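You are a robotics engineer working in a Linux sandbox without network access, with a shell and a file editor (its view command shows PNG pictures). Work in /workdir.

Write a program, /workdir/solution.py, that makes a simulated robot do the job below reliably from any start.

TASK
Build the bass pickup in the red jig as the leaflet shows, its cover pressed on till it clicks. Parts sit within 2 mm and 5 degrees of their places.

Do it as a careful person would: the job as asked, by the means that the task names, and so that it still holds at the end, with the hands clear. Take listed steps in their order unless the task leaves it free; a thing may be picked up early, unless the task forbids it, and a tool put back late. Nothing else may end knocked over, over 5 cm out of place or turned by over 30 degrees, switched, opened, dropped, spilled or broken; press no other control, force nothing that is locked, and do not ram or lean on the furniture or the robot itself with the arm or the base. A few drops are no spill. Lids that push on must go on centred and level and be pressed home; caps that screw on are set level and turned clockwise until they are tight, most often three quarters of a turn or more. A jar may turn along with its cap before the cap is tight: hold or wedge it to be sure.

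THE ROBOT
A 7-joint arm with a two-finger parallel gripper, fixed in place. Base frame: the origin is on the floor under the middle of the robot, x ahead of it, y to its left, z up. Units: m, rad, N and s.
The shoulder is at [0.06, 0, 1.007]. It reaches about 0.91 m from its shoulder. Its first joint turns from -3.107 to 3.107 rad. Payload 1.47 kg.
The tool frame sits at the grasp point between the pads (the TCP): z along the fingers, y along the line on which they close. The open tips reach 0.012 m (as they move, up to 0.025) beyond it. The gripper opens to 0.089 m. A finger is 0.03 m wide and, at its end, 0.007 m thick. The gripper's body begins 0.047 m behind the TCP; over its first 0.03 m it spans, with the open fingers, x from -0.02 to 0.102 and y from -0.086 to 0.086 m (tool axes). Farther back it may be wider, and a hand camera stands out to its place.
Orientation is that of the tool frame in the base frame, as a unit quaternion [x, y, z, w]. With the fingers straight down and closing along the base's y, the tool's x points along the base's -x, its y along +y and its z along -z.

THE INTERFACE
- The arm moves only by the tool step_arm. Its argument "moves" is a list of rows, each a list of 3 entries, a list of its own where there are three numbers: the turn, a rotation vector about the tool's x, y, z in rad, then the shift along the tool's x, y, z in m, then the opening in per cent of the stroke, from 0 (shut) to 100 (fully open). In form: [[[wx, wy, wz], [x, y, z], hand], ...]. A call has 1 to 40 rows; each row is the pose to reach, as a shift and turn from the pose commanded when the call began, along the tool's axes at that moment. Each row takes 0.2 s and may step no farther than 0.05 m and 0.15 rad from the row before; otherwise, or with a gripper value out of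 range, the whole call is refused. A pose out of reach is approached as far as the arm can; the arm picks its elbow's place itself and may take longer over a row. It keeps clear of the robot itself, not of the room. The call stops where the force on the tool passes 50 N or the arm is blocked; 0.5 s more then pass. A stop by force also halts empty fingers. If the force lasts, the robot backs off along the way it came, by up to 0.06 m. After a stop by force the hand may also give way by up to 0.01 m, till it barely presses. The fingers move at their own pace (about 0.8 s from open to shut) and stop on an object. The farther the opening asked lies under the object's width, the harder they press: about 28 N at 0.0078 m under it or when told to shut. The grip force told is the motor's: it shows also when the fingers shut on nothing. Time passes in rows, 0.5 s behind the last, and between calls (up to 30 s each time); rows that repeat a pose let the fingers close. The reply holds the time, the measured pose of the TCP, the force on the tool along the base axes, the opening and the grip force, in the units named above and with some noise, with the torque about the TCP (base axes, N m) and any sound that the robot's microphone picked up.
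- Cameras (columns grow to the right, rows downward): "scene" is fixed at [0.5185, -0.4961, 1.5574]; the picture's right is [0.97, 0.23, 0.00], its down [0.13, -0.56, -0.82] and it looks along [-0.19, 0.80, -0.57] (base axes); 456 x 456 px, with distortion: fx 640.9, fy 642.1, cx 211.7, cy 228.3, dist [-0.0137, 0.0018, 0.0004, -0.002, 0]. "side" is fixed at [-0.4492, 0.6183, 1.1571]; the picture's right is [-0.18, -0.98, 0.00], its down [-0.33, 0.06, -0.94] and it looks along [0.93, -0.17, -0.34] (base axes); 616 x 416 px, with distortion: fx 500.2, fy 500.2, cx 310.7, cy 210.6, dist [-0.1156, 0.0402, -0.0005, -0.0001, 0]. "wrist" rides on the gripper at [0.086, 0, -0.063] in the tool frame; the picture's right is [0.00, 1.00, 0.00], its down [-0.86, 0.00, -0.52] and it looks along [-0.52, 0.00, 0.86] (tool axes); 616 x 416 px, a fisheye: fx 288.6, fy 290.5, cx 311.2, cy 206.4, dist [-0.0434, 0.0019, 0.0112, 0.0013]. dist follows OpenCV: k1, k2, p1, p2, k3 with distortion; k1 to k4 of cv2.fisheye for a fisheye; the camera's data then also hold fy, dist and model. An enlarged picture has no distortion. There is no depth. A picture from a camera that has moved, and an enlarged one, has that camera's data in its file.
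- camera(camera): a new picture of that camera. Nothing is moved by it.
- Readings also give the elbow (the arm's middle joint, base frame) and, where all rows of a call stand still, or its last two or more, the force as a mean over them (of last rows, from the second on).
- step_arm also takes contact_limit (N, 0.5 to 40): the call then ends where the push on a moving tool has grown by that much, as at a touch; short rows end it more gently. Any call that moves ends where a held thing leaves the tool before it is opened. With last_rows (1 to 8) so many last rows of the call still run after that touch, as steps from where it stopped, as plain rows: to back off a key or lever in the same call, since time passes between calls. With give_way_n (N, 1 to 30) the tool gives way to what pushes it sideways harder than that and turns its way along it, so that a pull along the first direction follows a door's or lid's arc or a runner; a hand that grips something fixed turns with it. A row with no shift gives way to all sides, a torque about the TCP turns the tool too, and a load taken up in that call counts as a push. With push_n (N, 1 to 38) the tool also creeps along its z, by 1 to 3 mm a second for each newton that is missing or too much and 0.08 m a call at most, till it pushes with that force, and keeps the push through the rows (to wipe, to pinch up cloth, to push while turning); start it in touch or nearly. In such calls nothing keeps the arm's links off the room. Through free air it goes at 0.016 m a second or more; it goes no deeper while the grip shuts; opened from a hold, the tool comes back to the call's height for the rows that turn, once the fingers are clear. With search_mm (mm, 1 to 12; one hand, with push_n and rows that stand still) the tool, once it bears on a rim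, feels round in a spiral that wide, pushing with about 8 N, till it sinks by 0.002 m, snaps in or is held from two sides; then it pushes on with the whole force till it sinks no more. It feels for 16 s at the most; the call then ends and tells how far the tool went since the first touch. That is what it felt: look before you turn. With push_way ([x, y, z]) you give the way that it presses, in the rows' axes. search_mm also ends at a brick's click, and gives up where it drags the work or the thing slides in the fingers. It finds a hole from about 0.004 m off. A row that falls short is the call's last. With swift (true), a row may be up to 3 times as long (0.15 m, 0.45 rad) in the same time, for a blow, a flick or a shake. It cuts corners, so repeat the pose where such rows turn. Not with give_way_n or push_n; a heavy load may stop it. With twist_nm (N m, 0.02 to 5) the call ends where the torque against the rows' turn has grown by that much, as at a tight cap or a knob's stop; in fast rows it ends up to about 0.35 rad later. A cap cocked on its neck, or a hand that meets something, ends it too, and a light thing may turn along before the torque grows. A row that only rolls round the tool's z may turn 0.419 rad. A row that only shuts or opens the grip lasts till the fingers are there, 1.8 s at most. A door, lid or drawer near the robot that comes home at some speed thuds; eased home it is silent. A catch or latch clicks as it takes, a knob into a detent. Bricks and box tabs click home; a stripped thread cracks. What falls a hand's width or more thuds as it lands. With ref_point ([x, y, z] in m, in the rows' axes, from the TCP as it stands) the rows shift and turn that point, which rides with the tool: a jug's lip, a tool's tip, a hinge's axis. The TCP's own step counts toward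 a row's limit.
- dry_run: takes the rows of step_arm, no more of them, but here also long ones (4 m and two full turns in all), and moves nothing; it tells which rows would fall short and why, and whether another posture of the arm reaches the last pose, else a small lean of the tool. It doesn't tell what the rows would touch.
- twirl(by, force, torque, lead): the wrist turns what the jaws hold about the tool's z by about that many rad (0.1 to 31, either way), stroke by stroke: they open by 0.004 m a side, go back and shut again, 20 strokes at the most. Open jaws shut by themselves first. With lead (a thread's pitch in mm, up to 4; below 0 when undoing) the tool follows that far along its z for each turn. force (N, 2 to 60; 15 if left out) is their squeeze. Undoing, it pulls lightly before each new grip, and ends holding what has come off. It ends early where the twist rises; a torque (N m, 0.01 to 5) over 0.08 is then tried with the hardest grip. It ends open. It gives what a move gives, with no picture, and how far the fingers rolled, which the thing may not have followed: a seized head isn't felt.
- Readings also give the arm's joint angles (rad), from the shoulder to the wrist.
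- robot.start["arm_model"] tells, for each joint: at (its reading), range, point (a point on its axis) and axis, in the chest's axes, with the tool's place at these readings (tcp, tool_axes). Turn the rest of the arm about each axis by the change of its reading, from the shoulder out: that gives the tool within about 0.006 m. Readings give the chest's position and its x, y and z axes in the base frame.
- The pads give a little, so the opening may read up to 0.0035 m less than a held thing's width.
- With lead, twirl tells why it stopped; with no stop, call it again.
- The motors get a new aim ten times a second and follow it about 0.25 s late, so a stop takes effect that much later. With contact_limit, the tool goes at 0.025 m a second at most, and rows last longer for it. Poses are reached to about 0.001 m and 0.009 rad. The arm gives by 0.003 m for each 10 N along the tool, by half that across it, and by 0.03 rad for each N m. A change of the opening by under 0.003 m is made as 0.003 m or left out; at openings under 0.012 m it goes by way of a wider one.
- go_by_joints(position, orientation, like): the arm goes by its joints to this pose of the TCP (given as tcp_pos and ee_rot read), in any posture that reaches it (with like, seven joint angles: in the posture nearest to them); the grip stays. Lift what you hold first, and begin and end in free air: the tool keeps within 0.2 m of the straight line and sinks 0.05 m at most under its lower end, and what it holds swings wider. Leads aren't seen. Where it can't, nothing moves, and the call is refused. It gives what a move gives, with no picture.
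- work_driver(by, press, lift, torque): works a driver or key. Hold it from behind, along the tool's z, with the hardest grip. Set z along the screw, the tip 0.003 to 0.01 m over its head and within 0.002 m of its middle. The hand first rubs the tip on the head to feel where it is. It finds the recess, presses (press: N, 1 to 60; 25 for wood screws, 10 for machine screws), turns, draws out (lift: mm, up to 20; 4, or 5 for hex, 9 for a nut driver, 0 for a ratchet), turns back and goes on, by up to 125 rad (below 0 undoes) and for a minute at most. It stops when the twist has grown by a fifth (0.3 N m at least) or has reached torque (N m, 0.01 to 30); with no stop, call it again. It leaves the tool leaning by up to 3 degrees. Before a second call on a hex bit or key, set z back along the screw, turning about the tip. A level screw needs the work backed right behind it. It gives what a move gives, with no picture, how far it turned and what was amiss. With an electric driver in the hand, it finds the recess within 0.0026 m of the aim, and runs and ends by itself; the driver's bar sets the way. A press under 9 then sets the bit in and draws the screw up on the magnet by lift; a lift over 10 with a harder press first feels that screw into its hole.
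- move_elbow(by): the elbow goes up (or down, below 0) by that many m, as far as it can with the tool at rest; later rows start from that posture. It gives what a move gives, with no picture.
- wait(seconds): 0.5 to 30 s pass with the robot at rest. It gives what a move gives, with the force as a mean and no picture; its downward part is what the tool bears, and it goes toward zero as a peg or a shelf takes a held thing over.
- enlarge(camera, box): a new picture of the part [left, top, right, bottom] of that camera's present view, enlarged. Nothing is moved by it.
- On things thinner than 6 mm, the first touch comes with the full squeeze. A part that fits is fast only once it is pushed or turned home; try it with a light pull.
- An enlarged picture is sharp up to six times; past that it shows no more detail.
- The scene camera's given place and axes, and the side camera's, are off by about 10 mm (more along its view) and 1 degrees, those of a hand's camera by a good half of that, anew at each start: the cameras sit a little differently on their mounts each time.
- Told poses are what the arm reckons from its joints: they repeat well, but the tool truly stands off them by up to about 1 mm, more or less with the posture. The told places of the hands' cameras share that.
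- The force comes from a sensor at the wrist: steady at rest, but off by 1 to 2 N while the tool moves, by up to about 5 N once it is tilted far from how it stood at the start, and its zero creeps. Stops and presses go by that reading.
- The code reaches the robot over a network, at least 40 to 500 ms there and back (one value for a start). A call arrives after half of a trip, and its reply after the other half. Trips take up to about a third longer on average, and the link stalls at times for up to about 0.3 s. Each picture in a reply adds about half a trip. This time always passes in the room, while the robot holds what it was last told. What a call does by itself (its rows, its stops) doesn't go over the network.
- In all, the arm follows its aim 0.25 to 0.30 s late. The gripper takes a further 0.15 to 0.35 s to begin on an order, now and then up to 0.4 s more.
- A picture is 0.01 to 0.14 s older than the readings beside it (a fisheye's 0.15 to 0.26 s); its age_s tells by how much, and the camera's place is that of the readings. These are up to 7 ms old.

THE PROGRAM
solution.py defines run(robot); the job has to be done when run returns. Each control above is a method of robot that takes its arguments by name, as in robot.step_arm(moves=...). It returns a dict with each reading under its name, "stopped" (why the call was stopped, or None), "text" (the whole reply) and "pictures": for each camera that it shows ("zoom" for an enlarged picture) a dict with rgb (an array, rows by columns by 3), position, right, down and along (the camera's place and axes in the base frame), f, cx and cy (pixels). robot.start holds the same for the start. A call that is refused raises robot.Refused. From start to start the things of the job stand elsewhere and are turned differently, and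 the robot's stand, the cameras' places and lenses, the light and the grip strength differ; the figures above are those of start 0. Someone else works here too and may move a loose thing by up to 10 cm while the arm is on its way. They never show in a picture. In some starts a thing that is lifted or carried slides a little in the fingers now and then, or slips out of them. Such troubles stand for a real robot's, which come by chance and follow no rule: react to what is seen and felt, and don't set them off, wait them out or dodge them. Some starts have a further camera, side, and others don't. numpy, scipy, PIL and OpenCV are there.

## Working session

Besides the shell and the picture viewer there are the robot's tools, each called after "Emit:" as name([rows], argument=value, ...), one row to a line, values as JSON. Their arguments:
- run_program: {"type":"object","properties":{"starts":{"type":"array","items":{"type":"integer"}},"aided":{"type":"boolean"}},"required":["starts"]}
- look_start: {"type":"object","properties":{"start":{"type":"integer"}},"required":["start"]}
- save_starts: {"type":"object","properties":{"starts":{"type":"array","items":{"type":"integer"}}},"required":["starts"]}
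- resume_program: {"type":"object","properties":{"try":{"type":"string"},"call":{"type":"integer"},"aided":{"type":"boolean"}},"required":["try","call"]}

Start 0 reads:
t: 0.0
tcp_pos: [0.0196, 0.4216, 1.0802]
ee_rot: [0.0, 1.0, 0.0, 0.0]
force: [0.0, 0.0, 0.0]
moment: [0.0, 0.0, 0.0]
finger_gap: 0.0888
finger_force: 0.0
joint angles: [1.635, -0.187, 0.026, 1.916, 0.005, 1.412, -1.48]
elbow: [0.0589, -0.0031, 1.3051]
chest position: [0.0001, -0.0, 1.007]
chest axes: [[1.0, 0.0, 0.0], [0.0, 1.0, 0.0], [0.0, 0.0, 1.0]]
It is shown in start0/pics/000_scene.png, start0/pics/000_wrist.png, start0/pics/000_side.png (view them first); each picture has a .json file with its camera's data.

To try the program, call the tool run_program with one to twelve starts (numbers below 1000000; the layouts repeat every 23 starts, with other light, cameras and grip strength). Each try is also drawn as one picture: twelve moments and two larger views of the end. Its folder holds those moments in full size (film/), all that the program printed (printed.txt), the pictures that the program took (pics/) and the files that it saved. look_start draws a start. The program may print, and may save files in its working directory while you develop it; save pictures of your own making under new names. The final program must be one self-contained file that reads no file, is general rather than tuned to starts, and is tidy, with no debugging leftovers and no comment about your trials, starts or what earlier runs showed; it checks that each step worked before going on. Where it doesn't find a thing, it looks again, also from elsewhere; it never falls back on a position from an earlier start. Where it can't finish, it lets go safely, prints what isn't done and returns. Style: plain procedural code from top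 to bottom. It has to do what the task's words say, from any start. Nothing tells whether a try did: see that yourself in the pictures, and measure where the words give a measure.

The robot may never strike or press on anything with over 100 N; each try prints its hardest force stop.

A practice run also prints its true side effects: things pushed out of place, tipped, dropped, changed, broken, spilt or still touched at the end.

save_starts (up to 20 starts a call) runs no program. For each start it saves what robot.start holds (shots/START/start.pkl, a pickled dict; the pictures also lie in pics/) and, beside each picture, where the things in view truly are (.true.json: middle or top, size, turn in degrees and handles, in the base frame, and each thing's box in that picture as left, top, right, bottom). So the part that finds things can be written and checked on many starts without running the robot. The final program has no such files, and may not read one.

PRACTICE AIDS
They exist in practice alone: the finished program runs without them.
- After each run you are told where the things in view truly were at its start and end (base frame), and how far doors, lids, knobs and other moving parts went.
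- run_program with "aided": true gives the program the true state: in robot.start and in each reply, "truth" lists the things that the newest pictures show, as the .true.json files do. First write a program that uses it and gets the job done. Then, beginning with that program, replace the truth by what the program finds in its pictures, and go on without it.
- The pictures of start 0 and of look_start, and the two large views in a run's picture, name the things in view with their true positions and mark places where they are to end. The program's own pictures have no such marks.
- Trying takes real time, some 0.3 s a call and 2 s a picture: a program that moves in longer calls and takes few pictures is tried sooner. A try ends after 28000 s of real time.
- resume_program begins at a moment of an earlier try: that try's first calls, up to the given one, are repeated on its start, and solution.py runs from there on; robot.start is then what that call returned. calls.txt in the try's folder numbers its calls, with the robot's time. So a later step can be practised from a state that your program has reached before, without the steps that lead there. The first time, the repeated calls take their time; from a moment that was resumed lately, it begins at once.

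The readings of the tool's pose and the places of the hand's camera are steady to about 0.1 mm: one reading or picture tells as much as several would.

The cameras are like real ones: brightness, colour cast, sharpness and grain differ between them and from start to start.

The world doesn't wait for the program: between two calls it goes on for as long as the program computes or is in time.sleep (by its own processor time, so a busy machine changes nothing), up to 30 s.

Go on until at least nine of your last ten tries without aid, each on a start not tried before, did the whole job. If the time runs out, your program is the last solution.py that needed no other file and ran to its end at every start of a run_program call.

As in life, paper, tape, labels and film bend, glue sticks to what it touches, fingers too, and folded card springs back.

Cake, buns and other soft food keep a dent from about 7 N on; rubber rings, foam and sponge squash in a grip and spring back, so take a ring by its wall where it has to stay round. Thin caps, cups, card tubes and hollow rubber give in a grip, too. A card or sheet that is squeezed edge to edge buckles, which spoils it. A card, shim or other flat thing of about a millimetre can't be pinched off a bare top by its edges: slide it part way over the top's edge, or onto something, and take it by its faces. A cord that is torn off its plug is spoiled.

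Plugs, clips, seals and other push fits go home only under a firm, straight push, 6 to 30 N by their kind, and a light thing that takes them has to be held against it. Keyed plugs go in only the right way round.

```bash
cd /workdir; ls -laR . | head -50; cat start0/pics/*.json; nproc; free -g; python3 -c "import cv2,scipy,numpy;print(cv2.__version__,scipy.__version__,numpy.__version__)"
```

```text
.:
total 16
drwxr-xr-x  4 agent agent 4096 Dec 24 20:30 .
drwxr-xr-x 22 root  root  4096 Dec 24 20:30 ..
drwxr-xr-x  2 agent agent 4096 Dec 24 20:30 pics
drwxr-xr-x  3 agent agent 4096 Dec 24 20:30 start0

./pics:
total 8
drwxr-xr-x 2 agent agent 4096 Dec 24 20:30 .
drwxr-xr-x 4 agent agent 4096 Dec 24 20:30 ..

./start0:
total 12
drwxr-xr-x 3 agent agent 4096 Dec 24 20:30 .
drwxr-xr-x 4 agent agent 4096 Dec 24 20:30 ..
drwxr-xr-x 2 agent agent 4096 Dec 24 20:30 pics

./start0/pics:
total 1120
drwxr-xr-x 2 agent agent   4096 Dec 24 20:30 .
drwxr-xr-x 3 agent agent   4096 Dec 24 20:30 ..
-rw-r--r-- 1 agent agent    273 Jan  1  1970 000_scene.json
-rw-r--r-- 1 agent agent 351433 Jan  1  1970 000_scene.png
-rw-r--r-- 1 agent agent    280 Jan  1  1970 000_side.json
-rw-r--r-- 1 agent agent 365231 Jan  1  1970 000_side.png
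-rw-r--r-- 1 agent agent    274 Jan  1  1970 000_wrist.json
-rw-r--r-- 1 agent agent 401948 Jan  1  1970 000_wrist.png
{"position": [0.5185, -0.4961, 1.5574], "right": [0.9724, 0.2334, 0.0], "down": [0.1336, -0.5566, -0.82], "along": [-0.1914, 0.7973, -0.5724], "f": 640.9, "cx": 211.7, "cy": 228.3, "fy": 642.1, "dist": [-0.0137, 0.0018, 0.0004, -0.002, 0], "model": "radial", "age_s": 0.03}{"position": [-0.4492, 0.6183, 1.1571], "right": [-0.1777, -0.9841, 0.0], "down": [-0.3348, 0.0605, -0.9404], "along": [0.9254, -0.1671, -0.3402], "f": 500.2, "cx": 310.7, "cy": 210.6, "fy": 500.2, "dist": [-0.1156, 0.0402, -0.0005, -0.0001, 0], "model": "radial", "age_s": 0.045}{"position": [-0.0681, 0.4209, 1.1442], "right": [-0.0001, 1.0, -0.0009], "down": [0.8561, 0.0006, 0.5168], "along": [0.5168, -0.0007, -0.8561], "f": 288.6, "cx": 311.2, "cy": 206.4, "fy": 290.5, "dist": [-0.0434, 0.0019, 0.0112, 0.0013], "model": "fisheye", "age_s": 0.245}2
               total        used        free      shared  buff/cache   available
Mem:               3           0           3           0           0           3
Swap:              0           0           0
4.12.0 1.16.1 2.3.5
```

View /workdir/start0/pics/000_scene.png

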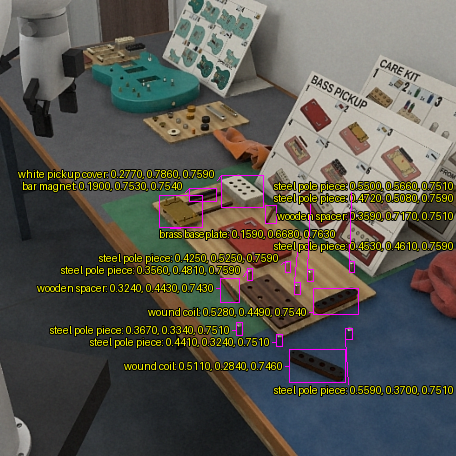

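View /workdir/start0/pics/000_wrist.png

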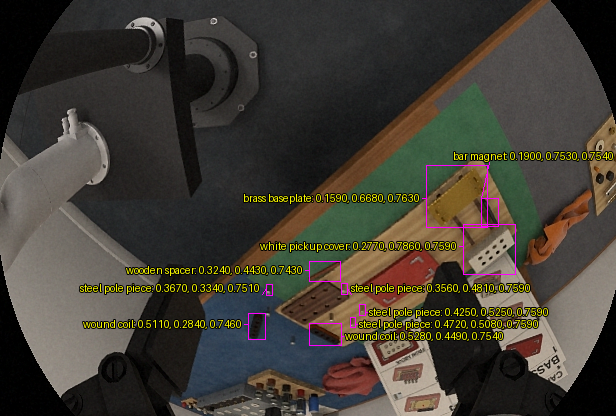

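View /workdir/start0/pics/000_side.png

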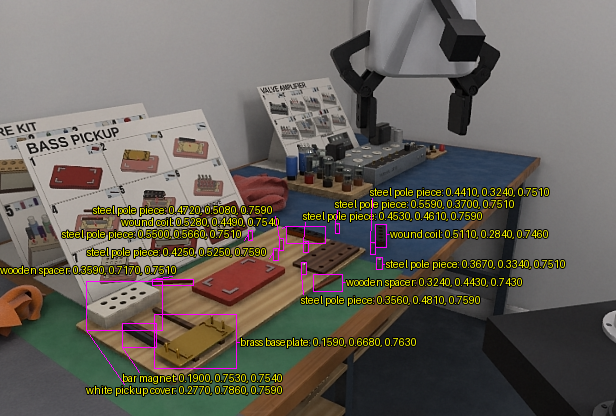

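Emit:
save_starts(starts=[0,1,2,3,4,5,6,7,8,9,10,11])

```text
shots/0: start.pkl, pics/000_scene.true.json, pics/000_wrist.true.json, pics/000_side.true.json
shots/1: start.pkl, pics/000_scene.true.json, pics/000_wrist.true.json, pics/000_side.true.json
shots/2: start.pkl, pics/000_scene.true.json, pics/000_wrist.true.json, pics/000_side.true.json
shots/3: start.pkl, pics/000_scene.true.json, pics/000_wrist.true.json, pics/000_side.true.json
shots/4: start.pkl, pics/000_scene.true.json, pics/000_wrist.true.json, pics/000_side.true.json
shots/5: start.pkl, pics/000_scene.true.json, pics/000_wrist.true.json, pics/000_side.true.json
shots/6: start.pkl, pics/000_scene.true.json, pics/000_wrist.true.json, pics/000_side.true.json
shots/7: start.pkl, pics/000_scene.true.json, pics/000_wrist.true.json, pics/000_side.true.json
shots/8: start.pkl, pics/000_scene.true.json, pics/000_wrist.true.json, pics/000_side.true.json
shots/9: start.pkl, pics/000_scene.true.json, pics/000_wrist.true.json, pics/000_side.true.json
shots/10: start.pkl, pics/000_scene.true.json, pics/000_wrist.true.json, pics/000_side.true.json
shots/11: start.pkl, pics/000_scene.true.json, pics/000_wrist.true.json, pics/000_side.true.json
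```

```bash
cd /workdir; ls shots/0 shots/0/pics; cat shots/0/pics/000_scene.true.json; python3 -c "
import pickle
s=pickle.load(open('shots/0/start.pkl','rb'))
for k,v in s.items():
    if k!='pictures': print(k,v)
for k,v in s['pictures'].items(): print(k,{a:(b if a!='rgb' else b.shape) for a,b in v.items()})
"
```

```text
shots/0:
pics
start.pkl

shots/0/pics:
000_scene.json
000_scene.png
000_scene.true.json
000_side.json
000_side.png
000_side.true.json
000_wrist.json
000_wrist.png
000_wrist.true.json
{"time_s": 0.0, "things": [{"name": "brass baseplate", "centre": [0.159, 0.668, 0.763], "size": [0.108, 0.054, 0.017], "yaw": -45.0, "tilt": 0, "foot_top_z": [0.755, 0.772], "box": [159, 195, 202, 227]}, {"name": "bar magnet", "centre": [0.19, 0.753, 0.754], "size": [0.072, 0.013, 0.006], "yaw": 44.0, "tilt": 90, "foot_top_z": [0.748, 0.761], "box": [189, 188, 216, 201]}, {"name": "wooden spacer", "centre": [0.324, 0.443, 0.743], "size": [0.072, 0.006, 0.006], "yaw": -52.0, "tilt": 0, "foot_top_z": [0.74, 0.746], "box": [220, 278, 239, 302]}, {"name": "wound coil", "centre": [0.511, 0.284, 0.746], "size": [0.098, 0.022, 0.013], "yaw": -17.0, "tilt": 0, "foot_top_z": [0.74, 0.753], "box": [289, 349, 345, 382]}, {"name": "wooden spacer", "centre": [0.359, 0.717, 0.751], "size": [0.072, 0.006, 0.006], "yaw": -96.0, "tilt": 0, "foot_top_z": [0.748, 0.754], "box": [265, 205, 276, 223]}, {"name": "wound coil", "centre": [0.528, 0.449, 0.754], "size": [0.098, 0.022, 0.013], "yaw": -136.0, "tilt": 0, "foot_top_z": [0.748, 0.761], "box": [313, 288, 358, 314]}, {"name": "steel pole piece", "centre": [0.356, 0.481, 0.759], "size": [0.01, 0.01, 0.022], "yaw": -17.0, "tilt": 0, "foot_top_z": [0.748, 0.77], "box": [247, 268, 252, 280]}, {"name": "steel pole piece", "centre": [0.425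, 0.525, 0.759], "size": [0.01, 0.01, 0.022], "yaw": -106.0, "tilt": 0, "foot_top_z": [0.748, 0.77], "box": [285, 261, 290, 272]}, {"name": "steel pole piece", "centre": [0.453, 0.461, 0.759], "size": [0.01, 0.01, 0.022], "yaw": 20.0, "tilt": 0, "foot_top_z": [0.748, 0.77], "box": [294, 282, 300, 294]}, {"name": "steel pole piece", "centre": [0.559, 0.37, 0.751], "size": [0.01, 0.01, 0.022], "yaw": 176.0, "tilt": 0, "foot_top_z": [0.74, 0.762], "box": [345, 328, 352, 339]}, {"name": "steel pole piece", "centre": [0.472, 0.508, 0.759], "size": [0.01, 0.01, 0.022], "yaw": 160.0, "tilt": 0, "foot_top_z": [0.748, 0.77], "box": [307, 269, 313, 281]}, {"name": "steel pole piece", "centre": [0.55, 0.566, 0.751], "size": [0.01, 0.01, 0.022], "yaw": -148.0, "tilt": 0, "foot_top_z": [0.74, 0.762], "box": [349, 261, 354, 272]}, {"name": "steel pole piece", "centre": [0.441, 0.324, 0.751], "size": [0.01, 0.01, 0.022], "yaw": -13.0, "tilt": 0, "foot_top_z": [0.74, 0.762], "box": [276, 334, 282, 346]}, {"name": "steel pole piece", "centre": [0.367, 0.334, 0.751], "size": [0.01, 0.01, 0.022], "yaw": -84.0, "tilt": 0, "foot_top_z": [0.74, 0.762], "box": [236, 322, 242, 335]}, {"name": "white pickup cover", "centre": [0.277, 0.786, 0.759], "size": [0.106, 0.053, 0.022], "yaw": -45.0, "tilt": 0, "foot_top_z": [0.748, 0.77], "box": [221, 175, 263, 207]}]}stopped None
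text t: 0.0
tcp_pos: [0.0196, 0.4216, 1.0802]
ee_rot: [0.0, 1.0, 0.0, 0.0]
force: [0.0, 0.0, 0.0]
moment: [0.0, 0.0, 0.0]
finger_gap: 0.0888
finger_force: 0.0
joint angles: [1.635, -0.187, 0.026, 1.916, 0.005, 1.412, -1.48]
elbow: [0.0589, -0.0031, 1.3051]
chest position: [0.0001, -0.0, 1.007]
chest axes: [[1.0, 0.0, 0.0], [0.0, 1.0, 0.0], [0.0, 0.0, 1.0]]
t 0.0
tcp_pos [0.0196, 0.4216, 1.0802]
ee_rot [0.0, 1.0, 0.0, 0.0]
force [0.0, 0.0, 0.0]
moment [0.0, 0.0, 0.0]
finger_gap 0.0888
finger_force 0.0
joint angles [1.635, -0.187, 0.026, 1.916, 0.005, 1.412, -1.48]
elbow [0.0589, -0.0031, 1.3051]
chest position [0.0001, -0.0, 1.007]
chest axes [[1.0, 0.0, 0.0], [0.0, 1.0, 0.0], [0.0, 0.0, 1.0]]
arm_model {'at': [1.63625, -0.1864, 0.02688, 1.91585, 0.00541, 1.41249, -1.48056], 'range': [[-3.05433, 3.05433], [-2.02458, 2.05949], [-3.05433, 3.05433], [-0.05236, 3.15905], [-3.05433, 3.05433], [-1.65806, 3.10669], [-3.05433, 3.05433]], 'point': [[0.06, 0.0, 0.0], [0.06, 0.0, 0.0], [0.0635, -0.0542, 0.2879], [0.0588, -0.0028, 0.2977], [0.0266, 0.3461, 0.3201], [0.0266, 0.3461, 0.3201], [0.0196, 0.4218, 0.223]], 'axis': [[0.0, 0.0, 1.0], [-0.9979, -0.0653, 0.0], [0.0121, -0.185, 0.9827], [-0.9958, -0.0916, -0.005], [-0.0896, 0.9834, -0.158], [-0.9959, -0.0907, 0.0004], [-0.0004, -0.0003, -1.0]], 'slides': [False, False, False, False, False, False, False], 'tcp': [0.0196, 0.4217, 0.0732], 'tool_axes': [[-1.0, -0.0005, 0.0004], [-0.0005, 1.0, -0.0003], [-0.0004, -0.0003, -1.0]]}
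scene {'position': array([ 0.5185, -0.4961,  1.5574]), 'right': array([0.9724, 0.2334, 0.    ]), 'down': array([ 0.1336, -0.5566, -0.82  ]), 'along': array([-0.1914,  0.7973, -0.5724]), 'f': 640.9, 'cx': 211.7, 'cy': 228.3, 'fy': 642.1, 'dist': array([-0.0137,  0.0018,  0.0004, -0.002 ,  0.    ]), 'model': 'radial', 'age_s': 0.03, 'rgb': (456, 456, 3)}
wrist {'position': array([-0.0681,  0.4209,  1.1442]), 'right': array([-1.e-04,  1.e+00, -9.e-04]), 'down': array([8.561e-01, 6.000e-04, 5.168e-01]), 'along': array([ 5.168e-01, -7.000e-04, -8.561e-01]), 'f': 288.6, 'cx': 311.2, 'cy': 206.4, 'fy': 290.5, 'dist': array([-0.0434,  0.0019,  0.0112,  0.0013]), 'model': 'fisheye', 'age_s': 0.245, 'rgb': (416, 616, 3)}
side {'position': array([-0.4492,  0.6183,  1.1571]), 'right': array([-0.1777, -0.9841,  0.    ]), 'down': array([-0.3348,  0.0605, -0.9404]), 'along': array([ 0.9254, -0.1671, -0.3402]), 'f': 500.2, 'cx': 310.7, 'cy': 210.6, 'fy': 500.2, 'dist': array([-1.156e-01,  4.020e-02, -5.000e-04, -1.000e-04,  0.000e+00]), 'model': 'radial', 'age_s': 0.045, 'rgb': (416, 616, 3)}
```

Emit:
save_starts(starts=[12,13,14,15,16,17,18,19,20,21,22])

```text
shots/12: start.pkl, pics/000_scene.true.json, pics/000_wrist.true.json, pics/000_side.true.json
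shots/13: start.pkl, pics/000_scene.true.json, pics/000_wrist.true.json, pics/000_side.true.json
shots/14: start.pkl, pics/000_scene.true.json, pics/000_wrist.true.json, pics/000_side.true.json
shots/15: start.pkl, pics/000_scene.true.json, pics/000_wrist.true.json, pics/000_side.true.json
shots/16: start.pkl, pics/000_scene.true.json, pics/000_wrist.true.json, pics/000_side.true.json
shots/17: start.pkl, pics/000_scene.true.json, pics/000_wrist.true.json, pics/000_side.true.json
shots/18: start.pkl, pics/000_scene.true.json, pics/000_wrist.true.json, pics/000_side.true.json
shots/19: start.pkl, pics/000_scene.true.json, pics/000_wrist.true.json, pics/000_side.true.json
shots/20: start.pkl, pics/000_scene.true.json, pics/000_wrist.true.json, pics/000_side.true.json
shots/21: start.pkl, pics/000_scene.true.json, pics/000_wrist.true.json, pics/000_side.true.json
shots/22: start.pkl, pics/000_scene.true.json, pics/000_wrist.true.json, pics/000_side.true.json
```

```bash
cd /workdir; cat > tools_a.py <<'E'
import pickle,json,glob,numpy as np,cv2
ims=[]
for s in range(23):
    st=pickle.load(open(f'shots/{s}/start.pkl','rb'))
    th={}
    for f in glob.glob(f'shots/{s}/pics/*.true.json'):
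        for t in json.load(open(f))['things']:
            th[(t['name'],tuple(t['centre']))]=t
    print('==',s,st['tcp_pos'],st['ee_rot'],st['chest position'],list(st['pictures']),st['pictures']['scene']['position'],st['pictures']['scene']['rgb'].shape, st['pictures']['wrist']['rgb'].shape)
    for k in sorted(th):
        t=th[k]
        if 'pole' in k[0]: continue
        print('   ',t['name'],t['centre'],t['size'],t['yaw'],t['tilt'],t['foot_top_z'])
    print('    poles',[ (th[k]['centre'],th[k]['tilt']) for k in sorted(th) if 'pole' in k[0]])
    ims.append(st['pictures']['scene']['rgb'])
for j in range(0,23,6):
    g=ims[j:j+6]
    g=[cv2.resize(i,(456,456)) for i in g]
    while len(g)<6: g.append(g[0]*0)
    cv2.imwrite(f'pics/m{j}.png',np.vstack([np.hstack(g[:3]),np.hstack(g[3:])])[...,::-1])
E
python3 tools_a.py
```

```text
== 0 [0.0196, 0.4216, 1.0802] [0.0, 1.0, 0.0, 0.0] [0.0001, -0.0, 1.007] ['scene', 'wrist', 'side'] [ 0.5185 -0.4961  1.5574] (456, 456, 3) (416, 616, 3)
    bar magnet [0.19, 0.753, 0.754] [0.072, 0.013, 0.006] 44.0 90 [0.748, 0.761]
    brass baseplate [0.159, 0.668, 0.763] [0.108, 0.054, 0.017] -45.0 0 [0.755, 0.772]
    white pickup cover [0.277, 0.786, 0.759] [0.106, 0.053, 0.022] -45.0 0 [0.748, 0.77]
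    wooden spacer [0.324, 0.443, 0.743] [0.072, 0.006, 0.006] -52.0 0 [0.74, 0.746]
    wooden spacer [0.359, 0.717, 0.751] [0.072, 0.006, 0.006] -96.0 0 [0.748, 0.754]
    wound coil [0.511, 0.284, 0.746] [0.098, 0.022, 0.013] -17.0 0 [0.74, 0.753]
    wound coil [0.528, 0.449, 0.754] [0.098, 0.022, 0.013] -136.0 0 [0.748, 0.761]
    poles [([0.356, 0.481, 0.759], 0), ([0.367, 0.334, 0.751], 0), ([0.425, 0.525, 0.759], 0), ([0.441, 0.324, 0.751], 0), ([0.453, 0.461, 0.759], 0), ([0.472, 0.508, 0.759], 0), ([0.55, 0.566, 0.751], 0), ([0.559, 0.37, 0.751], 0)]
== 1 [0.0466, 0.485, 1.0637] [0.0, 1.0, 0.0, 0.0] [0.0002, -0.0001, 1.0071] ['scene', 'wrist', 'side'] [ 0.2849 -0.1163  1.4723] (456, 456, 3) (416, 616, 3)
    bar magnet [0.185, 0.694, 0.758] [0.072, 0.013, 0.006] -45.0 0 [0.755, 0.761]
    brass baseplate [0.122, 0.614, 0.763] [0.108, 0.054, 0.017] 103.0 0 [0.755, 0.772]
    red pickup jig [0.308, 0.562, 0.755] [0.15, 0.092, 0.015] -45.0 0 [0.748, 0.763]
    white pickup cover [0.242, 0.751, 0.759] [0.106, 0.053, 0.022] -45.0 0 [0.748, 0.77]
    wooden spacer [0.091, 0.724, 0.743] [0.072, 0.006, 0.006] -136.0 180 [0.74, 0.746]
    wooden spacer [0.207, 0.716, 0.758] [0.072, 0.006, 0.006] -45.0 0 [0.755, 0.761]
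    wound coil [0.517, 0.376, 0.752] [0.098, 0.022, 0.013] 126.0 6 [0.74, 0.764]
    wound coil [0.525, 0.454, 0.754] [0.098, 0.022, 0.013] 139.0 0 [0.748, 0.761]
    poles [([0.308, 0.433, 0.759], 0), ([0.333, 0.273, 0.751], 0), ([0.404, 0.5, 0.759], 0), ([0.424, 0.584, 0.759], 0), ([0.438, 0.475, 0.759], 0), ([0.47, 0.448, 0.759], 0), ([0.486, 0.337, 0.751], 0), ([0.499, 0.309, 0.751], 0)]
== 2 [0.4407, 0.1417, 1.0332] [0.0, 1.0, 0.0, 0.001] [0.0003, 0.0001, 1.0069] ['scene', 'wrist', 'side'] [-0.0443  0.7564  1.4385] (456, 456, 3) (416, 616, 3)
    bar magnet [0.522, 0.46, 0.758] [0.072, 0.013, 0.006] -90.0 0 [0.755, 0.761]
    brass baseplate [0.396, 0.532, 0.756] [0.108, 0.054, 0.017] -5.0 7 [0.74, 0.772]
    red pickup jig [0.515, 0.28, 0.755] [0.15, 0.092, 0.015] -90.0 0 [0.748, 0.763]
    white pickup cover [0.602, 0.46, 0.759] [0.106, 0.053, 0.022] -90.0 0 [0.748, 0.77]
    wooden spacer [0.429, 0.442, 0.758] [0.072, 0.006, 0.006] 70.0 11 [0.748, 0.767]
    wooden spacer [0.491, 0.46, 0.758] [0.072, 0.006, 0.006] -90.0 0 [0.755, 0.761]
    wound coil [0.535, -0.023, 0.746] [0.098, 0.022, 0.013] -44.0 0 [0.74, 0.753]
    wound coil [0.572, 0.079, 0.754] [0.098, 0.022, 0.013] 10.0 0 [0.748, 0.761]
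    poles [([0.311, -0.009, 0.751], 0), ([0.345, 0.084, 0.751], 0), ([0.369, 0.026, 0.751], 0), ([0.493, 0.138, 0.759], 0), ([0.587, 0.184, 0.759], 0), ([0.588, 0.126, 0.759], 0), ([0.632, 0.005, 0.751], 0), ([0.644, 0.233, 0.745], 90)]
== 3 [0.4502, 0.1087, 1.0275] [0.0, 1.0, 0.0, 0.0] [0.0, -0.0001, 1.007] ['scene', 'wrist', 'side'] [-0.0365  0.713   1.3389] (456, 456, 3) (416, 616, 3)
    bar magnet [0.513, 0.483, 0.751] [0.072, 0.013, 0.006] 16.0 0 [0.748, 0.754]
    brass baseplate [0.435, 0.41, 0.763] [0.108, 0.054, 0.017] -90.0 0 [0.755, 0.772]
    red pickup jig [0.515, 0.23, 0.755] [0.15, 0.092, 0.015] -90.0 0 [0.748, 0.763]
    white pickup cover [0.602, 0.41, 0.759] [0.106, 0.053, 0.022] -90.0 0 [0.748, 0.77]
    wooden spacer [0.491, 0.41, 0.758] [0.072, 0.006, 0.006] -90.0 0 [0.755, 0.761]
    wooden spacer [0.612, 0.282, 0.751] [0.072, 0.006, 0.006] 114.0 0 [0.748, 0.754]
    wound coil [0.356, -0.063, 0.746] [0.098, 0.022, 0.013] -10.0 0 [0.74, 0.753]
    wound coil [0.535, 0.03, 0.754] [0.098, 0.022, 0.013] -115.0 0 [0.748, 0.761]
    poles [([0.316, 0.028, 0.751], 0), ([0.42, 0.152, 0.759], 0), ([0.43, -0.065, 0.751], 0), ([0.463, 0.108, 0.759], 0), ([0.549, -0.089, 0.751], 0), ([0.557, 0.118, 0.759], 0), ([0.618, -0.005, 0.759], 0), ([0.622, 0.169, 0.759], 0)]
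== 4 [0.4029, 0.3504, 1.0731] [0.0, 1.0, 0.0, 0.0] [0.0, 0.0002, 1.0069] ['scene', 'wrist', 'side'] [ 0.6628 -0.6666  1.1031] (456, 456, 3) (416, 616, 3)
    bar magnet [0.185, 0.694, 0.758] [0.072, 0.013, 0.006] -45.0 0 [0.755, 0.761]
    brass baseplate [0.124, 0.633, 0.763] [0.108, 0.054, 0.017] -45.0 0 [0.755, 0.772]
    red pickup jig [0.308, 0.562, 0.755] [0.15, 0.092, 0.015] -45.0 0 [0.748, 0.763]
    white pickup cover [0.242, 0.751, 0.759] [0.106, 0.053, 0.022] -45.0 0 [0.748, 0.77]
    wooden spacer [0.039, 0.667, 0.743] [0.072, 0.006, 0.006] 65.0 0 [0.74, 0.746]
    wooden spacer [0.413, 0.598, 0.751] [0.072, 0.006, 0.006] 139.0 0 [0.748, 0.754]
    wound coil [0.355, 0.259, 0.746] [0.098, 0.022, 0.013] -22.0 0 [0.74, 0.753]
    wound coil [0.561, 0.468, 0.754] [0.098, 0.022, 0.013] -40.0 0 [0.748, 0.761]
    poles [([0.274, 0.411, 0.745], 90), ([0.394, 0.443, 0.759], 0), ([0.419, 0.498, 0.759], 0), ([0.442, 0.456, 0.759], 0), ([0.454, 0.276, 0.751], 0), ([0.531, 0.3, 0.751], 0), ([0.54, 0.392, 0.751], 0), ([0.557, 0.363, 0.751], 0)]
== 5 [0.4106, 0.2356, 1.0641] [0.0, 1.0, 0.0, 0.0] [-0.0, -0.0001, 1.0069] ['scene', 'wrist', 'side'] [ 0.3697 -0.3915  1.0803] (456, 456, 3) (416, 616, 3)
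    bar magnet [0.15, 0.659, 0.758] [0.072, 0.013, 0.006] -45.0 0 [0.755, 0.761]
    brass baseplate [0.08, 0.562, 0.763] [0.108, 0.054, 0.017] -85.0 16 [0.74, 0.786]
    short valve [0.725, 0.218, 0.786] [0.029, 0.029, 0.076] -45.0 0 [0.747, 0.824]
    white pickup cover [0.206, 0.716, 0.759] [0.106, 0.053, 0.022] -45.0 0 [0.748, 0.77]
    wooden spacer [0.128, 0.637, 0.758] [0.072, 0.006, 0.006] -45.0 0 [0.755, 0.761]
    wooden spacer [0.33, 0.613, 0.751] [0.072, 0.006, 0.006] 165.0 0 [0.748, 0.754]
    wound coil [0.307, 0.218, 0.746] [0.098, 0.022, 0.013] -43.0 0 [0.74, 0.753]
    wound coil [0.453, 0.46, 0.754] [0.098, 0.022, 0.013] -45.0 0 [0.748, 0.761]
    poles [([0.261, 0.383, 0.759], 0), ([0.286, 0.421, 0.759], 0), ([0.335, 0.261, 0.751], 0), ([0.402, 0.505, 0.759], 0), ([0.42, 0.371, 0.759], 0), ([0.45, 0.267, 0.751], 0), ([0.467, 0.507, 0.751], 0), ([0.501, 0.472, 0.751], 0)]
== 6 [0.4473, -0.1185, 1.0665] [-0.001, 1.0, -0.001, -0.001] [-0.0001, 0.0, 1.0069] ['scene', 'wrist', 'side'] [0.049  0.8504 1.1082] (456, 456, 3) (416, 616, 3)
    bar magnet [0.621, 0.246, 0.751] [0.072, 0.013, 0.006] -57.0 0 [0.748, 0.754]
    brass baseplate [0.385, 0.378, 0.757] [0.108, 0.054, 0.017] 90.0 18 [0.74, 0.773]
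    short valve [0.617, -0.359, 0.786] [0.029, 0.029, 0.076] -90.0 0 [0.747, 0.824]
    white pickup cover [0.602, 0.36, 0.759] [0.106, 0.053, 0.022] -90.0 0 [0.748, 0.77]
    wooden spacer [0.491, 0.36, 0.758] [0.072, 0.006, 0.006] -90.0 0 [0.755, 0.761]
    wooden spacer [0.553, 0.384, 0.758] [0.072, 0.006, 0.006] 97.0 0 [0.755, 0.761]
    wound coil [0.489, -0.182, 0.746] [0.098, 0.022, 0.013] 117.0 0 [0.74, 0.753]
    wound coil [0.587, -0.098, 0.751] [0.098, 0.022, 0.013] -39.0 8 [0.739, 0.763]
    poles [([0.341, -0.022, 0.751], 0), ([0.37, -0.057, 0.751], 0), ([0.539, -0.086, 0.745], 90), ([0.606, 0.035, 0.759], 0), ([0.608, 0.084, 0.759], 0), ([0.62, -0.006, 0.759], 0), ([0.642, 0.134, 0.745], 90), ([0.645, 0.033, 0.745], 90)]
== 7 [0.4576, 0.0717, 1.0067] [0.0, 1.0, 0.001, 0.001] [-0.0001, 0.0001, 1.0069] ['scene', 'wrist', 'side'] [0.16   0.7023 1.4443] (456, 456, 3) (416, 616, 3)
    bar magnet [0.639, 0.222, 0.743] [0.072, 0.013, 0.006] 90.0 0 [0.74, 0.746]
    brass baseplate [0.389, 0.349, 0.759] [0.108, 0.054, 0.017] -174.0 12 [0.74, 0.779]
    red pickup jig [0.515, 0.13, 0.755] [0.15, 0.092, 0.015] -90.0 0 [0.748, 0.763]
    white pickup cover [0.566, 0.393, 0.757] [0.106, 0.053, 0.022] 175.0 12 [0.74, 0.775]
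    wooden spacer [0.491, 0.31, 0.758] [0.072, 0.006, 0.006] -90.0 0 [0.755, 0.761]
    wooden spacer [0.604, 0.34, 0.751] [0.072, 0.006, 0.006] 178.0 0 [0.748, 0.754]
    wound coil [0.537, -0.045, 0.754] [0.098, 0.022, 0.013] -90.0 0 [0.748, 0.761]
    wound coil [0.595, -0.045, 0.754] [0.098, 0.022, 0.013] -90.0 0 [0.748, 0.761]
    poles [([0.387, 0.05, 0.745], 90), ([0.401, 0.018, 0.759], 0), ([0.463, 0.008, 0.759], 0), ([0.473, -0.194, 0.751], 0), ([0.492, -0.106, 0.759], 0), ([0.564, -0.183, 0.751], 0), ([0.571, -0.154, 0.751], 0), ([0.606, 0.063, 0.759], 0)]
== 8 [0.2505, 0.3928, 0.9884] [0.0, 1.0, 0.0, 0.0] [-0.0, -0.0002, 1.0069] ['scene', 'wrist', 'side'] [ 0.657  -0.0809  1.3409] (456, 456, 3) (416, 616, 3)
    bar magnet [0.221, 0.73, 0.758] [0.072, 0.013, 0.006] -45.0 0 [0.755, 0.761]
    brass baseplate [0.097, 0.705, 0.756] [0.108, 0.054, 0.017] -123.0 0 [0.748, 0.765]
    red pickup jig [0.343, 0.598, 0.755] [0.15, 0.092, 0.015] -45.0 0 [0.748, 0.763]
    white pickup cover [0.277, 0.786, 0.759] [0.106, 0.053, 0.022] -45.0 0 [0.748, 0.77]
    wooden spacer [0.199, 0.708, 0.758] [0.072, 0.006, 0.006] -45.0 0 [0.755, 0.761]
    wooden spacer [0.243, 0.752, 0.758] [0.072, 0.006, 0.006] -45.0 0 [0.755, 0.761]
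    wound coil [0.421, 0.279, 0.746] [0.098, 0.022, 0.013] -125.0 0 [0.74, 0.753]
    wound coil [0.482, 0.489, 0.754] [0.098, 0.022, 0.013] -45.0 0 [0.748, 0.761]
    poles [([0.339, 0.491, 0.759], 0), ([0.433, 0.491, 0.759], 0), ([0.449, 0.562, 0.759], 0), ([0.472, 0.352, 0.751], 0), ([0.481, 0.273, 0.751], 0), ([0.492, 0.591, 0.759], 0), ([0.501, 0.407, 0.759], 0), ([0.544, 0.325, 0.751], 0)]
== 9 [-0.0238, 0.3884, 1.0812] [0.0, 1.0, 0.0, 0.0] [0.0, 0.0001, 1.007] ['scene', 'wrist', 'side'] [ 0.482  -0.2318  1.3412] (456, 456, 3) (416, 616, 3)
    bar magnet [0.094, 0.668, 0.755] [0.072, 0.013, 0.006] -35.0 9 [0.747, 0.764]
    brass baseplate [0.032, 0.603, 0.76] [0.108, 0.054, 0.017] -113.0 13 [0.74, 0.78]
    white pickup cover [0.144, 0.747, 0.759] [0.106, 0.053, 0.022] 18.0 0 [0.748, 0.77]
    wooden spacer [0.304, 0.645, 0.751] [0.072, 0.006, 0.006] 99.0 0 [0.748, 0.754]
    wooden spacer [0.391, 0.547, 0.751] [0.072, 0.006, 0.006] -27.0 0 [0.748, 0.754]
    wound coil [0.412, 0.419, 0.754] [0.098, 0.022, 0.013] -45.0 0 [0.748, 0.761]
    wound coil [0.453, 0.46, 0.754] [0.098, 0.022, 0.013] -45.0 0 [0.748, 0.761]
    poles [([0.263, 0.395, 0.759], 0), ([0.287, 0.413, 0.759], 0), ([0.341, 0.451, 0.759], 0), ([0.347, 0.411, 0.759], 0), ([0.42, 0.262, 0.751], 0), ([0.423, 0.328, 0.759], 0), ([0.519, 0.427, 0.759], 0), ([0.546, 0.341, 0.751], 0)]
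== 10 [0.3965, 0.3577, 1.0586] [0.0, 1.0, 0.0, 0.0] [-0.0001, 0.0001, 1.007] ['scene', 'wrist', 'side'] [-0.4411  0.5443  1.4433] (456, 456, 3) (416, 616, 3)
    bar magnet [0.115, 0.694, 0.758] [0.072, 0.013, 0.006] -45.0 0 [0.755, 0.761]
    brass baseplate [0.017, 0.608, 0.76] [0.108, 0.054, 0.017] -150.0 12 [0.74, 0.781]
    red pickup jig [0.237, 0.562, 0.755] [0.15, 0.092, 0.015] -45.0 0 [0.748, 0.763]
    white pickup cover [0.171, 0.751, 0.759] [0.106, 0.053, 0.022] -45.0 0 [0.748, 0.77]
    wooden spacer [0.066, 0.748, 0.751] [0.072, 0.006, 0.006] -155.0 0 [0.748, 0.754]
    wooden spacer [0.208, 0.447, 0.751] [0.072, 0.006, 0.006] 154.0 0 [0.748, 0.754]
    wound coil [0.376, 0.454, 0.754] [0.098, 0.022, 0.013] -45.0 0 [0.748, 0.761]
    wound coil [0.417, 0.495, 0.754] [0.098, 0.022, 0.013] -45.0 0 [0.748, 0.761]
    poles [([0.272, 0.458, 0.759], 0), ([0.311, 0.269, 0.751], 0), ([0.314, 0.665, 0.748], 70), ([0.385, 0.573, 0.759], 0), ([0.397, 0.328, 0.751], 0), ([0.408, 0.545, 0.759], 0), ([0.443, 0.412, 0.759], 0), ([0.493, 0.355, 0.751], 0)]
== 11 [0.4722, 0.0884, 1.014] [0.0, 1.0, 0.0, 0.0] [-0.0, 0.0, 1.0071] ['scene', 'wrist', 'side'] [-0.3895  0.8764  1.218 ] (456, 456, 3) (416, 616, 3)
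    bar magnet [0.185, 0.694, 0.758] [0.072, 0.013, 0.006] -45.0 0 [0.755, 0.761]
    brass baseplate [0.088, 0.681, 0.759] [0.108, 0.054, 0.017] 137.0 9 [0.742, 0.776]
    short valve [0.761, 0.253, 0.786] [0.029, 0.029, 0.076] -45.0 0 [0.747, 0.824]
    white pickup cover [0.242, 0.751, 0.759] [0.106, 0.053, 0.022] -45.0 0 [0.748, 0.77]
    wooden spacer [0.126, 0.773, 0.743] [0.072, 0.006, 0.006] -158.0 90 [0.74, 0.746]
    wooden spacer [0.207, 0.716, 0.758] [0.072, 0.006, 0.006] -45.0 0 [0.755, 0.761]
    wound coil [0.443, 0.254, 0.746] [0.098, 0.022, 0.013] 71.0 0 [0.74, 0.753]
    wound coil [0.519, 0.393, 0.753] [0.098, 0.022, 0.013] -67.0 8 [0.739, 0.766]
    poles [([0.272, 0.424, 0.751], 0), ([0.292, 0.297, 0.751], 0), ([0.424, 0.585, 0.759], 0), ([0.425, 0.627, 0.745], 90), ([0.443, 0.556, 0.759], 0), ([0.447, 0.345, 0.759], 0), ([0.523, 0.528, 0.745], 90), ([0.585, 0.442, 0.751], 0)]
== 12 [0.3695, 0.1287, 1.0557] [0.0, 1.0, 0.0, 0.0] [-0.0002, 0.0001, 1.0069] ['scene', 'wrist', 'side'] [0.435 0.445 1.716] (456, 456, 3) (416, 616, 3)
    bar magnet [0.572, 0.46, 0.758] [0.072, 0.013, 0.006] -90.0 0 [0.755, 0.761]
    brass baseplate [0.478, 0.513, 0.76] [0.108, 0.054, 0.017] -116.0 9 [0.743, 0.778]
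    red pickup jig [0.565, 0.28, 0.755] [0.15, 0.092, 0.015] -90.0 0 [0.748, 0.763]
    white pickup cover [0.652, 0.46, 0.759] [0.106, 0.053, 0.022] -90.0 0 [0.748, 0.77]
    wooden spacer [0.541, 0.46, 0.758] [0.072, 0.006, 0.006] -90.0 0 [0.755, 0.761]
    wooden spacer [0.603, 0.46, 0.758] [0.072, 0.006, 0.006] -90.0 0 [0.755, 0.761]
    wound coil [0.412, 0.037, 0.751] [0.098, 0.022, 0.013] -9.0 6 [0.74, 0.762]
    wound coil [0.636, 0.084, 0.754] [0.098, 0.022, 0.013] 161.0 0 [0.748, 0.761]
    poles [([0.379, 0.102, 0.751], 0), ([0.454, -0.008, 0.751], 0), ([0.465, 0.198, 0.759], 0), ([0.547, 0.063, 0.759], 0), ([0.554, 0.03, 0.759], 0), ([0.587, 0.166, 0.759], 0), ([0.668, 0.161, 0.759], 0), ([0.693, 0.274, 0.745], 90)]
== 13 [0.4109, 0.3412, 1.0593] [0.0, 1.0, 0.0, 0.0] [0.0001, 0.0001, 1.007] ['scene', 'wrist', 'side'] [-0.5558  0.4884  1.1291] (456, 456, 3) (416, 616, 3)
    bar magnet [0.115, 0.656, 0.751] [0.072, 0.013, 0.006] -138.0 0 [0.748, 0.754]
    brass baseplate [0.103, 0.538, 0.763] [0.108, 0.054, 0.017] -34.0 24 [0.74, 0.786]
    red pickup jig [0.308, 0.491, 0.755] [0.15, 0.092, 0.015] -45.0 0 [0.748, 0.763]
    white pickup cover [0.242, 0.68, 0.759] [0.106, 0.053, 0.022] -45.0 0 [0.748, 0.77]
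    wooden spacer [0.176, 0.589, 0.758] [0.072, 0.006, 0.006] -44.0 11 [0.748, 0.767]
    wooden spacer [0.207, 0.646, 0.758] [0.072, 0.006, 0.006] -45.0 0 [0.755, 0.761]
    wound coil [0.358, 0.16, 0.746] [0.098, 0.022, 0.013] -33.0 0 [0.74, 0.753]
    wound coil [0.489, 0.378, 0.754] [0.098, 0.022, 0.013] -5.0 0 [0.748, 0.761]
    poles [([0.293, 0.379, 0.759], 0), ([0.306, 0.231, 0.751], 0), ([0.307, 0.322, 0.751], 0), ([0.412, 0.457, 0.759], 0), ([0.447, 0.147, 0.751], 0), ([0.485, 0.264, 0.751], 0), ([0.489, 0.491, 0.745], 90), ([0.529, 0.272, 0.751], 0)]
== 14 [0.4132, 0.2082, 1.0612] [0.0, 1.0, 0.0, 0.0] [-0.0001, -0.0, 1.007] ['scene', 'wrist', 'side'] [0.335  0.6943 1.5704] (456, 456, 3) (416, 616, 3)
    bar magnet [0.572, 0.46, 0.758] [0.072, 0.013, 0.006] -90.0 0 [0.755, 0.761]
    brass baseplate [0.461, 0.498, 0.762] [0.108, 0.054, 0.017] -35.0 9 [0.746, 0.779]
    red pickup jig [0.565, 0.28, 0.755] [0.15, 0.092, 0.015] -90.0 0 [0.748, 0.763]
    white pickup cover [0.656, 0.443, 0.759] [0.106, 0.053, 0.022] 84.0 0 [0.748, 0.77]
    wooden spacer [0.541, 0.46, 0.758] [0.072, 0.006, 0.006] -90.0 0 [0.755, 0.761]
    wooden spacer [0.603, 0.46, 0.758] [0.072, 0.006, 0.006] -90.0 0 [0.755, 0.761]
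    wound coil [0.587, 0.105, 0.754] [0.098, 0.022, 0.013] -90.0 0 [0.748, 0.761]
    wound coil [0.645, 0.105, 0.754] [0.098, 0.022, 0.013] -90.0 0 [0.748, 0.761]
    poles [([0.441, 0.171, 0.751], 0), ([0.466, -0.062, 0.751], 0), ([0.481, 0.198, 0.759], 0), ([0.555, 0.046, 0.759], 0), ([0.562, 0.184, 0.759], 0), ([0.568, -0.02, 0.751], 0), ([0.662, 0.244, 0.759], 0), ([0.669, 0.018, 0.751], 0)]
== 15 [0.3067, 0.3162, 1.0663] [0.0, 1.0, 0.0, 0.0] [-0.0, -0.0001, 1.0072] ['scene', 'wrist', 'side'] [ 0.3009 -0.2507  1.3733] (456, 456, 3) (416, 616, 3)
    bar magnet [0.15, 0.659, 0.758] [0.072, 0.013, 0.006] -45.0 0 [0.755, 0.761]
    brass baseplate [0.071, 0.557, 0.761] [0.108, 0.054, 0.017] 102.0 14 [0.74, 0.781]
    red pickup jig [0.272, 0.527, 0.755] [0.15, 0.092, 0.015] -45.0 0 [0.748, 0.763]
    white pickup cover [0.206, 0.716, 0.759] [0.106, 0.053, 0.022] -45.0 0 [0.748, 0.77]
    wooden spacer [0.128, 0.637, 0.758] [0.072, 0.006, 0.006] -45.0 0 [0.755, 0.761]
    wooden spacer [0.304, 0.642, 0.751] [0.072, 0.006, 0.006] 126.0 0 [0.748, 0.754]
    wound coil [0.284, 0.27, 0.746] [0.098, 0.022, 0.013] 85.0 0 [0.74, 0.753]
    wound coil [0.472, 0.345, 0.751] [0.098, 0.022, 0.013] -115.0 12 [0.739, 0.764]
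    poles [([0.26, 0.41, 0.759], 0), ([0.368, 0.474, 0.759], 0), ([0.375, 0.397, 0.759], 0), ([0.408, 0.366, 0.759], 0), ([0.408, 0.551, 0.759], 0), ([0.452, 0.248, 0.751], 0), ([0.505, 0.463, 0.751], 0), ([0.543, 0.426, 0.751], 0)]
== 16 [0.2458, 0.2649, 1.0321] [0.0, 1.0, 0.0, 0.0] [0.0, -0.0001, 1.0072] ['scene', 'wrist', 'side'] [-0.4276  0.5838  1.5357] (456, 456, 3) (416, 616, 3)
    bar magnet [0.079, 0.73, 0.758] [0.072, 0.013, 0.006] -45.0 0 [0.755, 0.761]
    brass baseplate [-0.016, 0.683, 0.763] [0.108, 0.054, 0.017] 108.0 9 [0.745, 0.78]
    pickup kit board [0.202, 0.598, 0.747] [0.51, 0.23, 0.015] -45.0 0 [0.74, 0.755]
    white pickup cover [0.136, 0.786, 0.759] [0.106, 0.053, 0.022] -45.0 0 [0.748, 0.77]
    wooden spacer [0.057, 0.708, 0.758] [0.072, 0.006, 0.006] -45.0 0 [0.755, 0.761]
    wooden spacer [0.101, 0.752, 0.758] [0.072, 0.006, 0.006] -45.0 0 [0.755, 0.761]
    wound coil [0.341, 0.489, 0.754] [0.098, 0.022, 0.013] -45.0 0 [0.748, 0.761]
    wound coil [0.439, 0.459, 0.752] [0.098, 0.022, 0.013] 31.0 15 [0.739, 0.764]
    poles [([0.276, 0.535, 0.759], 0), ([0.312, 0.446, 0.759], 0), ([0.317, 0.553, 0.759], 0), ([0.344, 0.614, 0.759], 0), ([0.371, 0.411, 0.759], 0), ([0.371, 0.542, 0.759], 0), ([0.41, 0.502, 0.759], 0), ([0.428, 0.532, 0.759], 0)]
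== 17 [0.4699, 0.2288, 1.088] [-0.001, 1.0, -0.001, -0.001] [-0.0001, 0.0001, 1.0071] ['scene', 'wrist', 'side'] [ 0.1333 -0.4123  1.3051] (456, 456, 3) (416, 616, 3)
    bar magnet [0.572, 0.46, 0.758] [0.072, 0.013, 0.006] -90.0 0 [0.755, 0.761]
    brass baseplate [0.469, 0.503, 0.761] [0.108, 0.054, 0.017] -83.0 9 [0.744, 0.778]
    red pickup jig [0.565, 0.28, 0.755] [0.15, 0.092, 0.015] -90.0 0 [0.748, 0.763]
    white pickup cover [0.652, 0.46, 0.759] [0.106, 0.053, 0.022] -90.0 0 [0.748, 0.77]
    wooden spacer [0.541, 0.46, 0.758] [0.072, 0.006, 0.006] -90.0 0 [0.755, 0.761]
    wooden spacer [0.603, 0.46, 0.758] [0.072, 0.006, 0.006] -90.0 0 [0.755, 0.761]
    wound coil [0.388, -0.053, 0.746] [0.098, 0.022, 0.013] -27.0 0 [0.74, 0.753]
    wound coil [0.614, 0.028, 0.754] [0.098, 0.022, 0.013] -153.0 0 [0.748, 0.761]
    poles [([0.405, 0.054, 0.751], 0), ([0.41, 0.014, 0.751], 0), ([0.484, 0.215, 0.759], 0), ([0.485, 0.187, 0.759], 0), ([0.533, 0.176, 0.759], 0), ([0.544, 0.063, 0.759], 0), ([0.62, 0.139, 0.759], 0), ([0.679, 0.082, 0.759], 0)]
== 18 [-0.0602, 0.3614, 1.0162] [0.0, 1.0, 0.001, 0.0] [-0.0001, 0.0, 1.0071] ['scene', 'wrist', 'side'] [ 0.2045 -0.1058  1.5241] (456, 456, 3) (416, 616, 3)
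    bar magnet [0.27, 0.677, 0.751] [0.072, 0.013, 0.006] -43.0 0 [0.748, 0.754]
    brass baseplate [0.04, 0.619, 0.763] [0.108, 0.054, 0.017] 103.0 0 [0.755, 0.772]
    red pickup jig [0.237, 0.562, 0.755] [0.15, 0.092, 0.015] -45.0 0 [0.748, 0.763]
    white pickup cover [0.171, 0.751, 0.759] [0.106, 0.053, 0.022] -45.0 0 [0.748, 0.77]
    wooden spacer [0.093, 0.672, 0.758] [0.072, 0.006, 0.006] -45.0 0 [0.755, 0.761]
    wooden spacer [0.136, 0.716, 0.758] [0.072, 0.006, 0.006] -45.0 0 [0.755, 0.761]
    wound coil [0.455, 0.309, 0.746] [0.098, 0.022, 0.013] -102.0 0 [0.74, 0.753]
    wound coil [0.502, 0.449, 0.75] [0.098, 0.022, 0.013] 64.0 24 [0.74, 0.761]
    poles [([0.116, 0.7, 0.759], 0), ([0.207, 0.411, 0.745], 90), ([0.322, 0.194, 0.751], 0), ([0.33, 0.503, 0.759], 0), ([0.344, 0.462, 0.759], 0), ([0.4, 0.34, 0.751], 0), ([0.409, 0.412, 0.759], 0), ([0.463, 0.522, 0.745], 90)]
== 19 [0.3701, 0.3813, 1.0937] [0.0, 1.0, 0.0, 0.0] [0.0001, -0.0001, 1.0069] ['scene', 'wrist', 'side'] [ 0.0167 -0.5838  1.7057] (456, 456, 3) (416, 616, 3)
    bar magnet [0.522, 0.36, 0.758] [0.072, 0.013, 0.006] -90.0 0 [0.755, 0.761]
    brass baseplate [0.396, 0.401, 0.759] [0.108, 0.054, 0.017] 83.0 24 [0.74, 0.778]
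    red pickup jig [0.515, 0.18, 0.755] [0.15, 0.092, 0.015] -90.0 0 [0.748, 0.763]
    white pickup cover [0.603, 0.438, 0.758] [0.106, 0.053, 0.022] 99.0 8 [0.74, 0.777]
    wooden spacer [0.463, 0.433, 0.751] [0.072, 0.006, 0.006] -105.0 0 [0.748, 0.754]
    wooden spacer [0.491, 0.36, 0.758] [0.072, 0.006, 0.006] -90.0 0 [0.755, 0.761]
    wound coil [0.388, -0.104, 0.746] [0.098, 0.022, 0.013] 179.0 0 [0.74, 0.753]
    wound coil [0.523, -0.011, 0.754] [0.098, 0.022, 0.013] 66.0 0 [0.748, 0.761]
    poles [([0.31, -0.078, 0.751], 0), ([0.418, 0.093, 0.759], 0), ([0.448, 0.095, 0.759], 0), ([0.572, -0.062, 0.759], 0), ([0.578, -0.025, 0.759], 0), ([0.586, 0.113, 0.759], 0), ([0.617, -0.046, 0.759], 0), ([0.625, 0.109, 0.759], 0)]
== 20 [0.0974, 0.4194, 1.0771] [0.004, 1.0, 0.002, -0.001] [-0.0, -0.0, 1.0068] ['scene', 'wrist', 'side'] [ 0.5896 -0.2025  1.3738] (456, 456, 3) (416, 616, 3)
    bar magnet [0.15, 0.659, 0.758] [0.072, 0.013, 0.006] -45.0 0 [0.755, 0.761]
    brass baseplate [0.062, 0.573, 0.762] [0.108, 0.054, 0.017] -133.0 14 [0.74, 0.784]
    red pickup jig [0.272, 0.527, 0.755] [0.15, 0.092, 0.015] -45.0 0 [0.748, 0.763]
    white pickup cover [0.206, 0.716, 0.759] [0.106, 0.053, 0.022] -45.0 0 [0.748, 0.77]
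    wooden spacer [0.042, 0.648, 0.751] [0.072, 0.006, 0.006] -140.0 0 [0.748, 0.754]
    wooden spacer [0.13, 0.764, 0.743] [0.072, 0.006, 0.006] -125.0 90 [0.74, 0.746]
    wound coil [0.412, 0.419, 0.754] [0.098, 0.022, 0.013] -45.0 0 [0.748, 0.761]
    wound coil [0.478, 0.419, 0.754] [0.098, 0.022, 0.013] -31.0 0 [0.748, 0.761]
    poles [([0.262, 0.354, 0.745], 90), ([0.293, 0.288, 0.751], 0), ([0.336, 0.431, 0.759], 0), ([0.37, 0.534, 0.759], 0), ([0.398, 0.508, 0.759], 0), ([0.417, 0.288, 0.751], 0), ([0.479, 0.249, 0.751], 0), ([0.492, 0.299, 0.751], 0)]
== 21 [0.4501, 0.1063, 1.0051] [0.0, 1.0, 0.001, -0.001] [0.0001, -0.0, 1.0071] ['scene', 'wrist', 'side'] [0.1463 0.257  1.7782] (456, 456, 3) (416, 616, 3)
    bar magnet [0.221, 0.659, 0.758] [0.072, 0.013, 0.006] -45.0 0 [0.755, 0.761]
    brass baseplate [0.111, 0.58, 0.76] [0.108, 0.054, 0.017] -158.0 11 [0.74, 0.78]
    short valve [0.796, 0.218, 0.786] [0.029, 0.029, 0.076] -45.0 0 [0.747, 0.824]
    white pickup cover [0.277, 0.716, 0.759] [0.106, 0.053, 0.022] -45.0 0 [0.748, 0.77]
    wooden spacer [0.152, 0.701, 0.75] [0.072, 0.006, 0.006] 73.0 21 [0.74, 0.76]
    wooden spacer [0.243, 0.681, 0.758] [0.072, 0.006, 0.006] -45.0 0 [0.755, 0.761]
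    wound coil [0.5, 0.395, 0.754] [0.098, 0.022, 0.013] -160.0 0 [0.748, 0.761]
    wound coil [0.634, 0.313, 0.746] [0.098, 0.022, 0.013] -8.0 0 [0.74, 0.753]
    poles [([0.374, 0.281, 0.751], 0), ([0.383, 0.66, 0.751], 0), ([0.41, 0.253, 0.751], 0), ([0.429, 0.429, 0.759], 0), ([0.439, 0.531, 0.759], 0), ([0.491, 0.473, 0.759], 0), ([0.543, 0.34, 0.751], 0), ([0.59, 0.377, 0.751], 0)]
== 22 [0.1547, 0.3332, 1.0948] [0.0, 1.0, 0.0, 0.0] [0.0001, 0.0001, 1.0072] ['scene', 'wrist', 'side'] [ 0.6512 -0.4997  1.8371] (456, 456, 3) (416, 616, 3)
    bar magnet [0.362, 0.447, 0.758] [0.072, 0.013, 0.006] -45.0 0 [0.755, 0.761]
    brass baseplate [0.238, 0.438, 0.756] [0.108, 0.054, 0.017] -48.0 8 [0.74, 0.772]
    white pickup cover [0.371, 0.539, 0.759] [0.106, 0.053, 0.022] 140.0 0 [0.748, 0.77]
    wooden spacer [0.278, 0.348, 0.75] [0.072, 0.006, 0.006] 38.0 11 [0.74, 0.759]
    wooden spacer [0.579, 0.364, 0.751] [0.072, 0.006, 0.006] 166.0 0 [0.748, 0.754]
    wound coil [0.665, 0.247, 0.754] [0.098, 0.022, 0.013] -45.0 0 [0.748, 0.761]
    wound coil [0.688, 0.027, 0.746] [0.098, 0.022, 0.013] 70.0 0 [0.74, 0.753]
    poles [([0.519, 0.431, 0.759], 0), ([0.524, 0.221, 0.759], 0), ([0.538, 0.018, 0.751], 0), ([0.56, 0.228, 0.759], 0), ([0.602, 0.185, 0.759], 0), ([0.614, 0.218, 0.759], 0), ([0.65, 0.158, 0.759], 0), ([0.744, 0.134, 0.751], 0)]
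```

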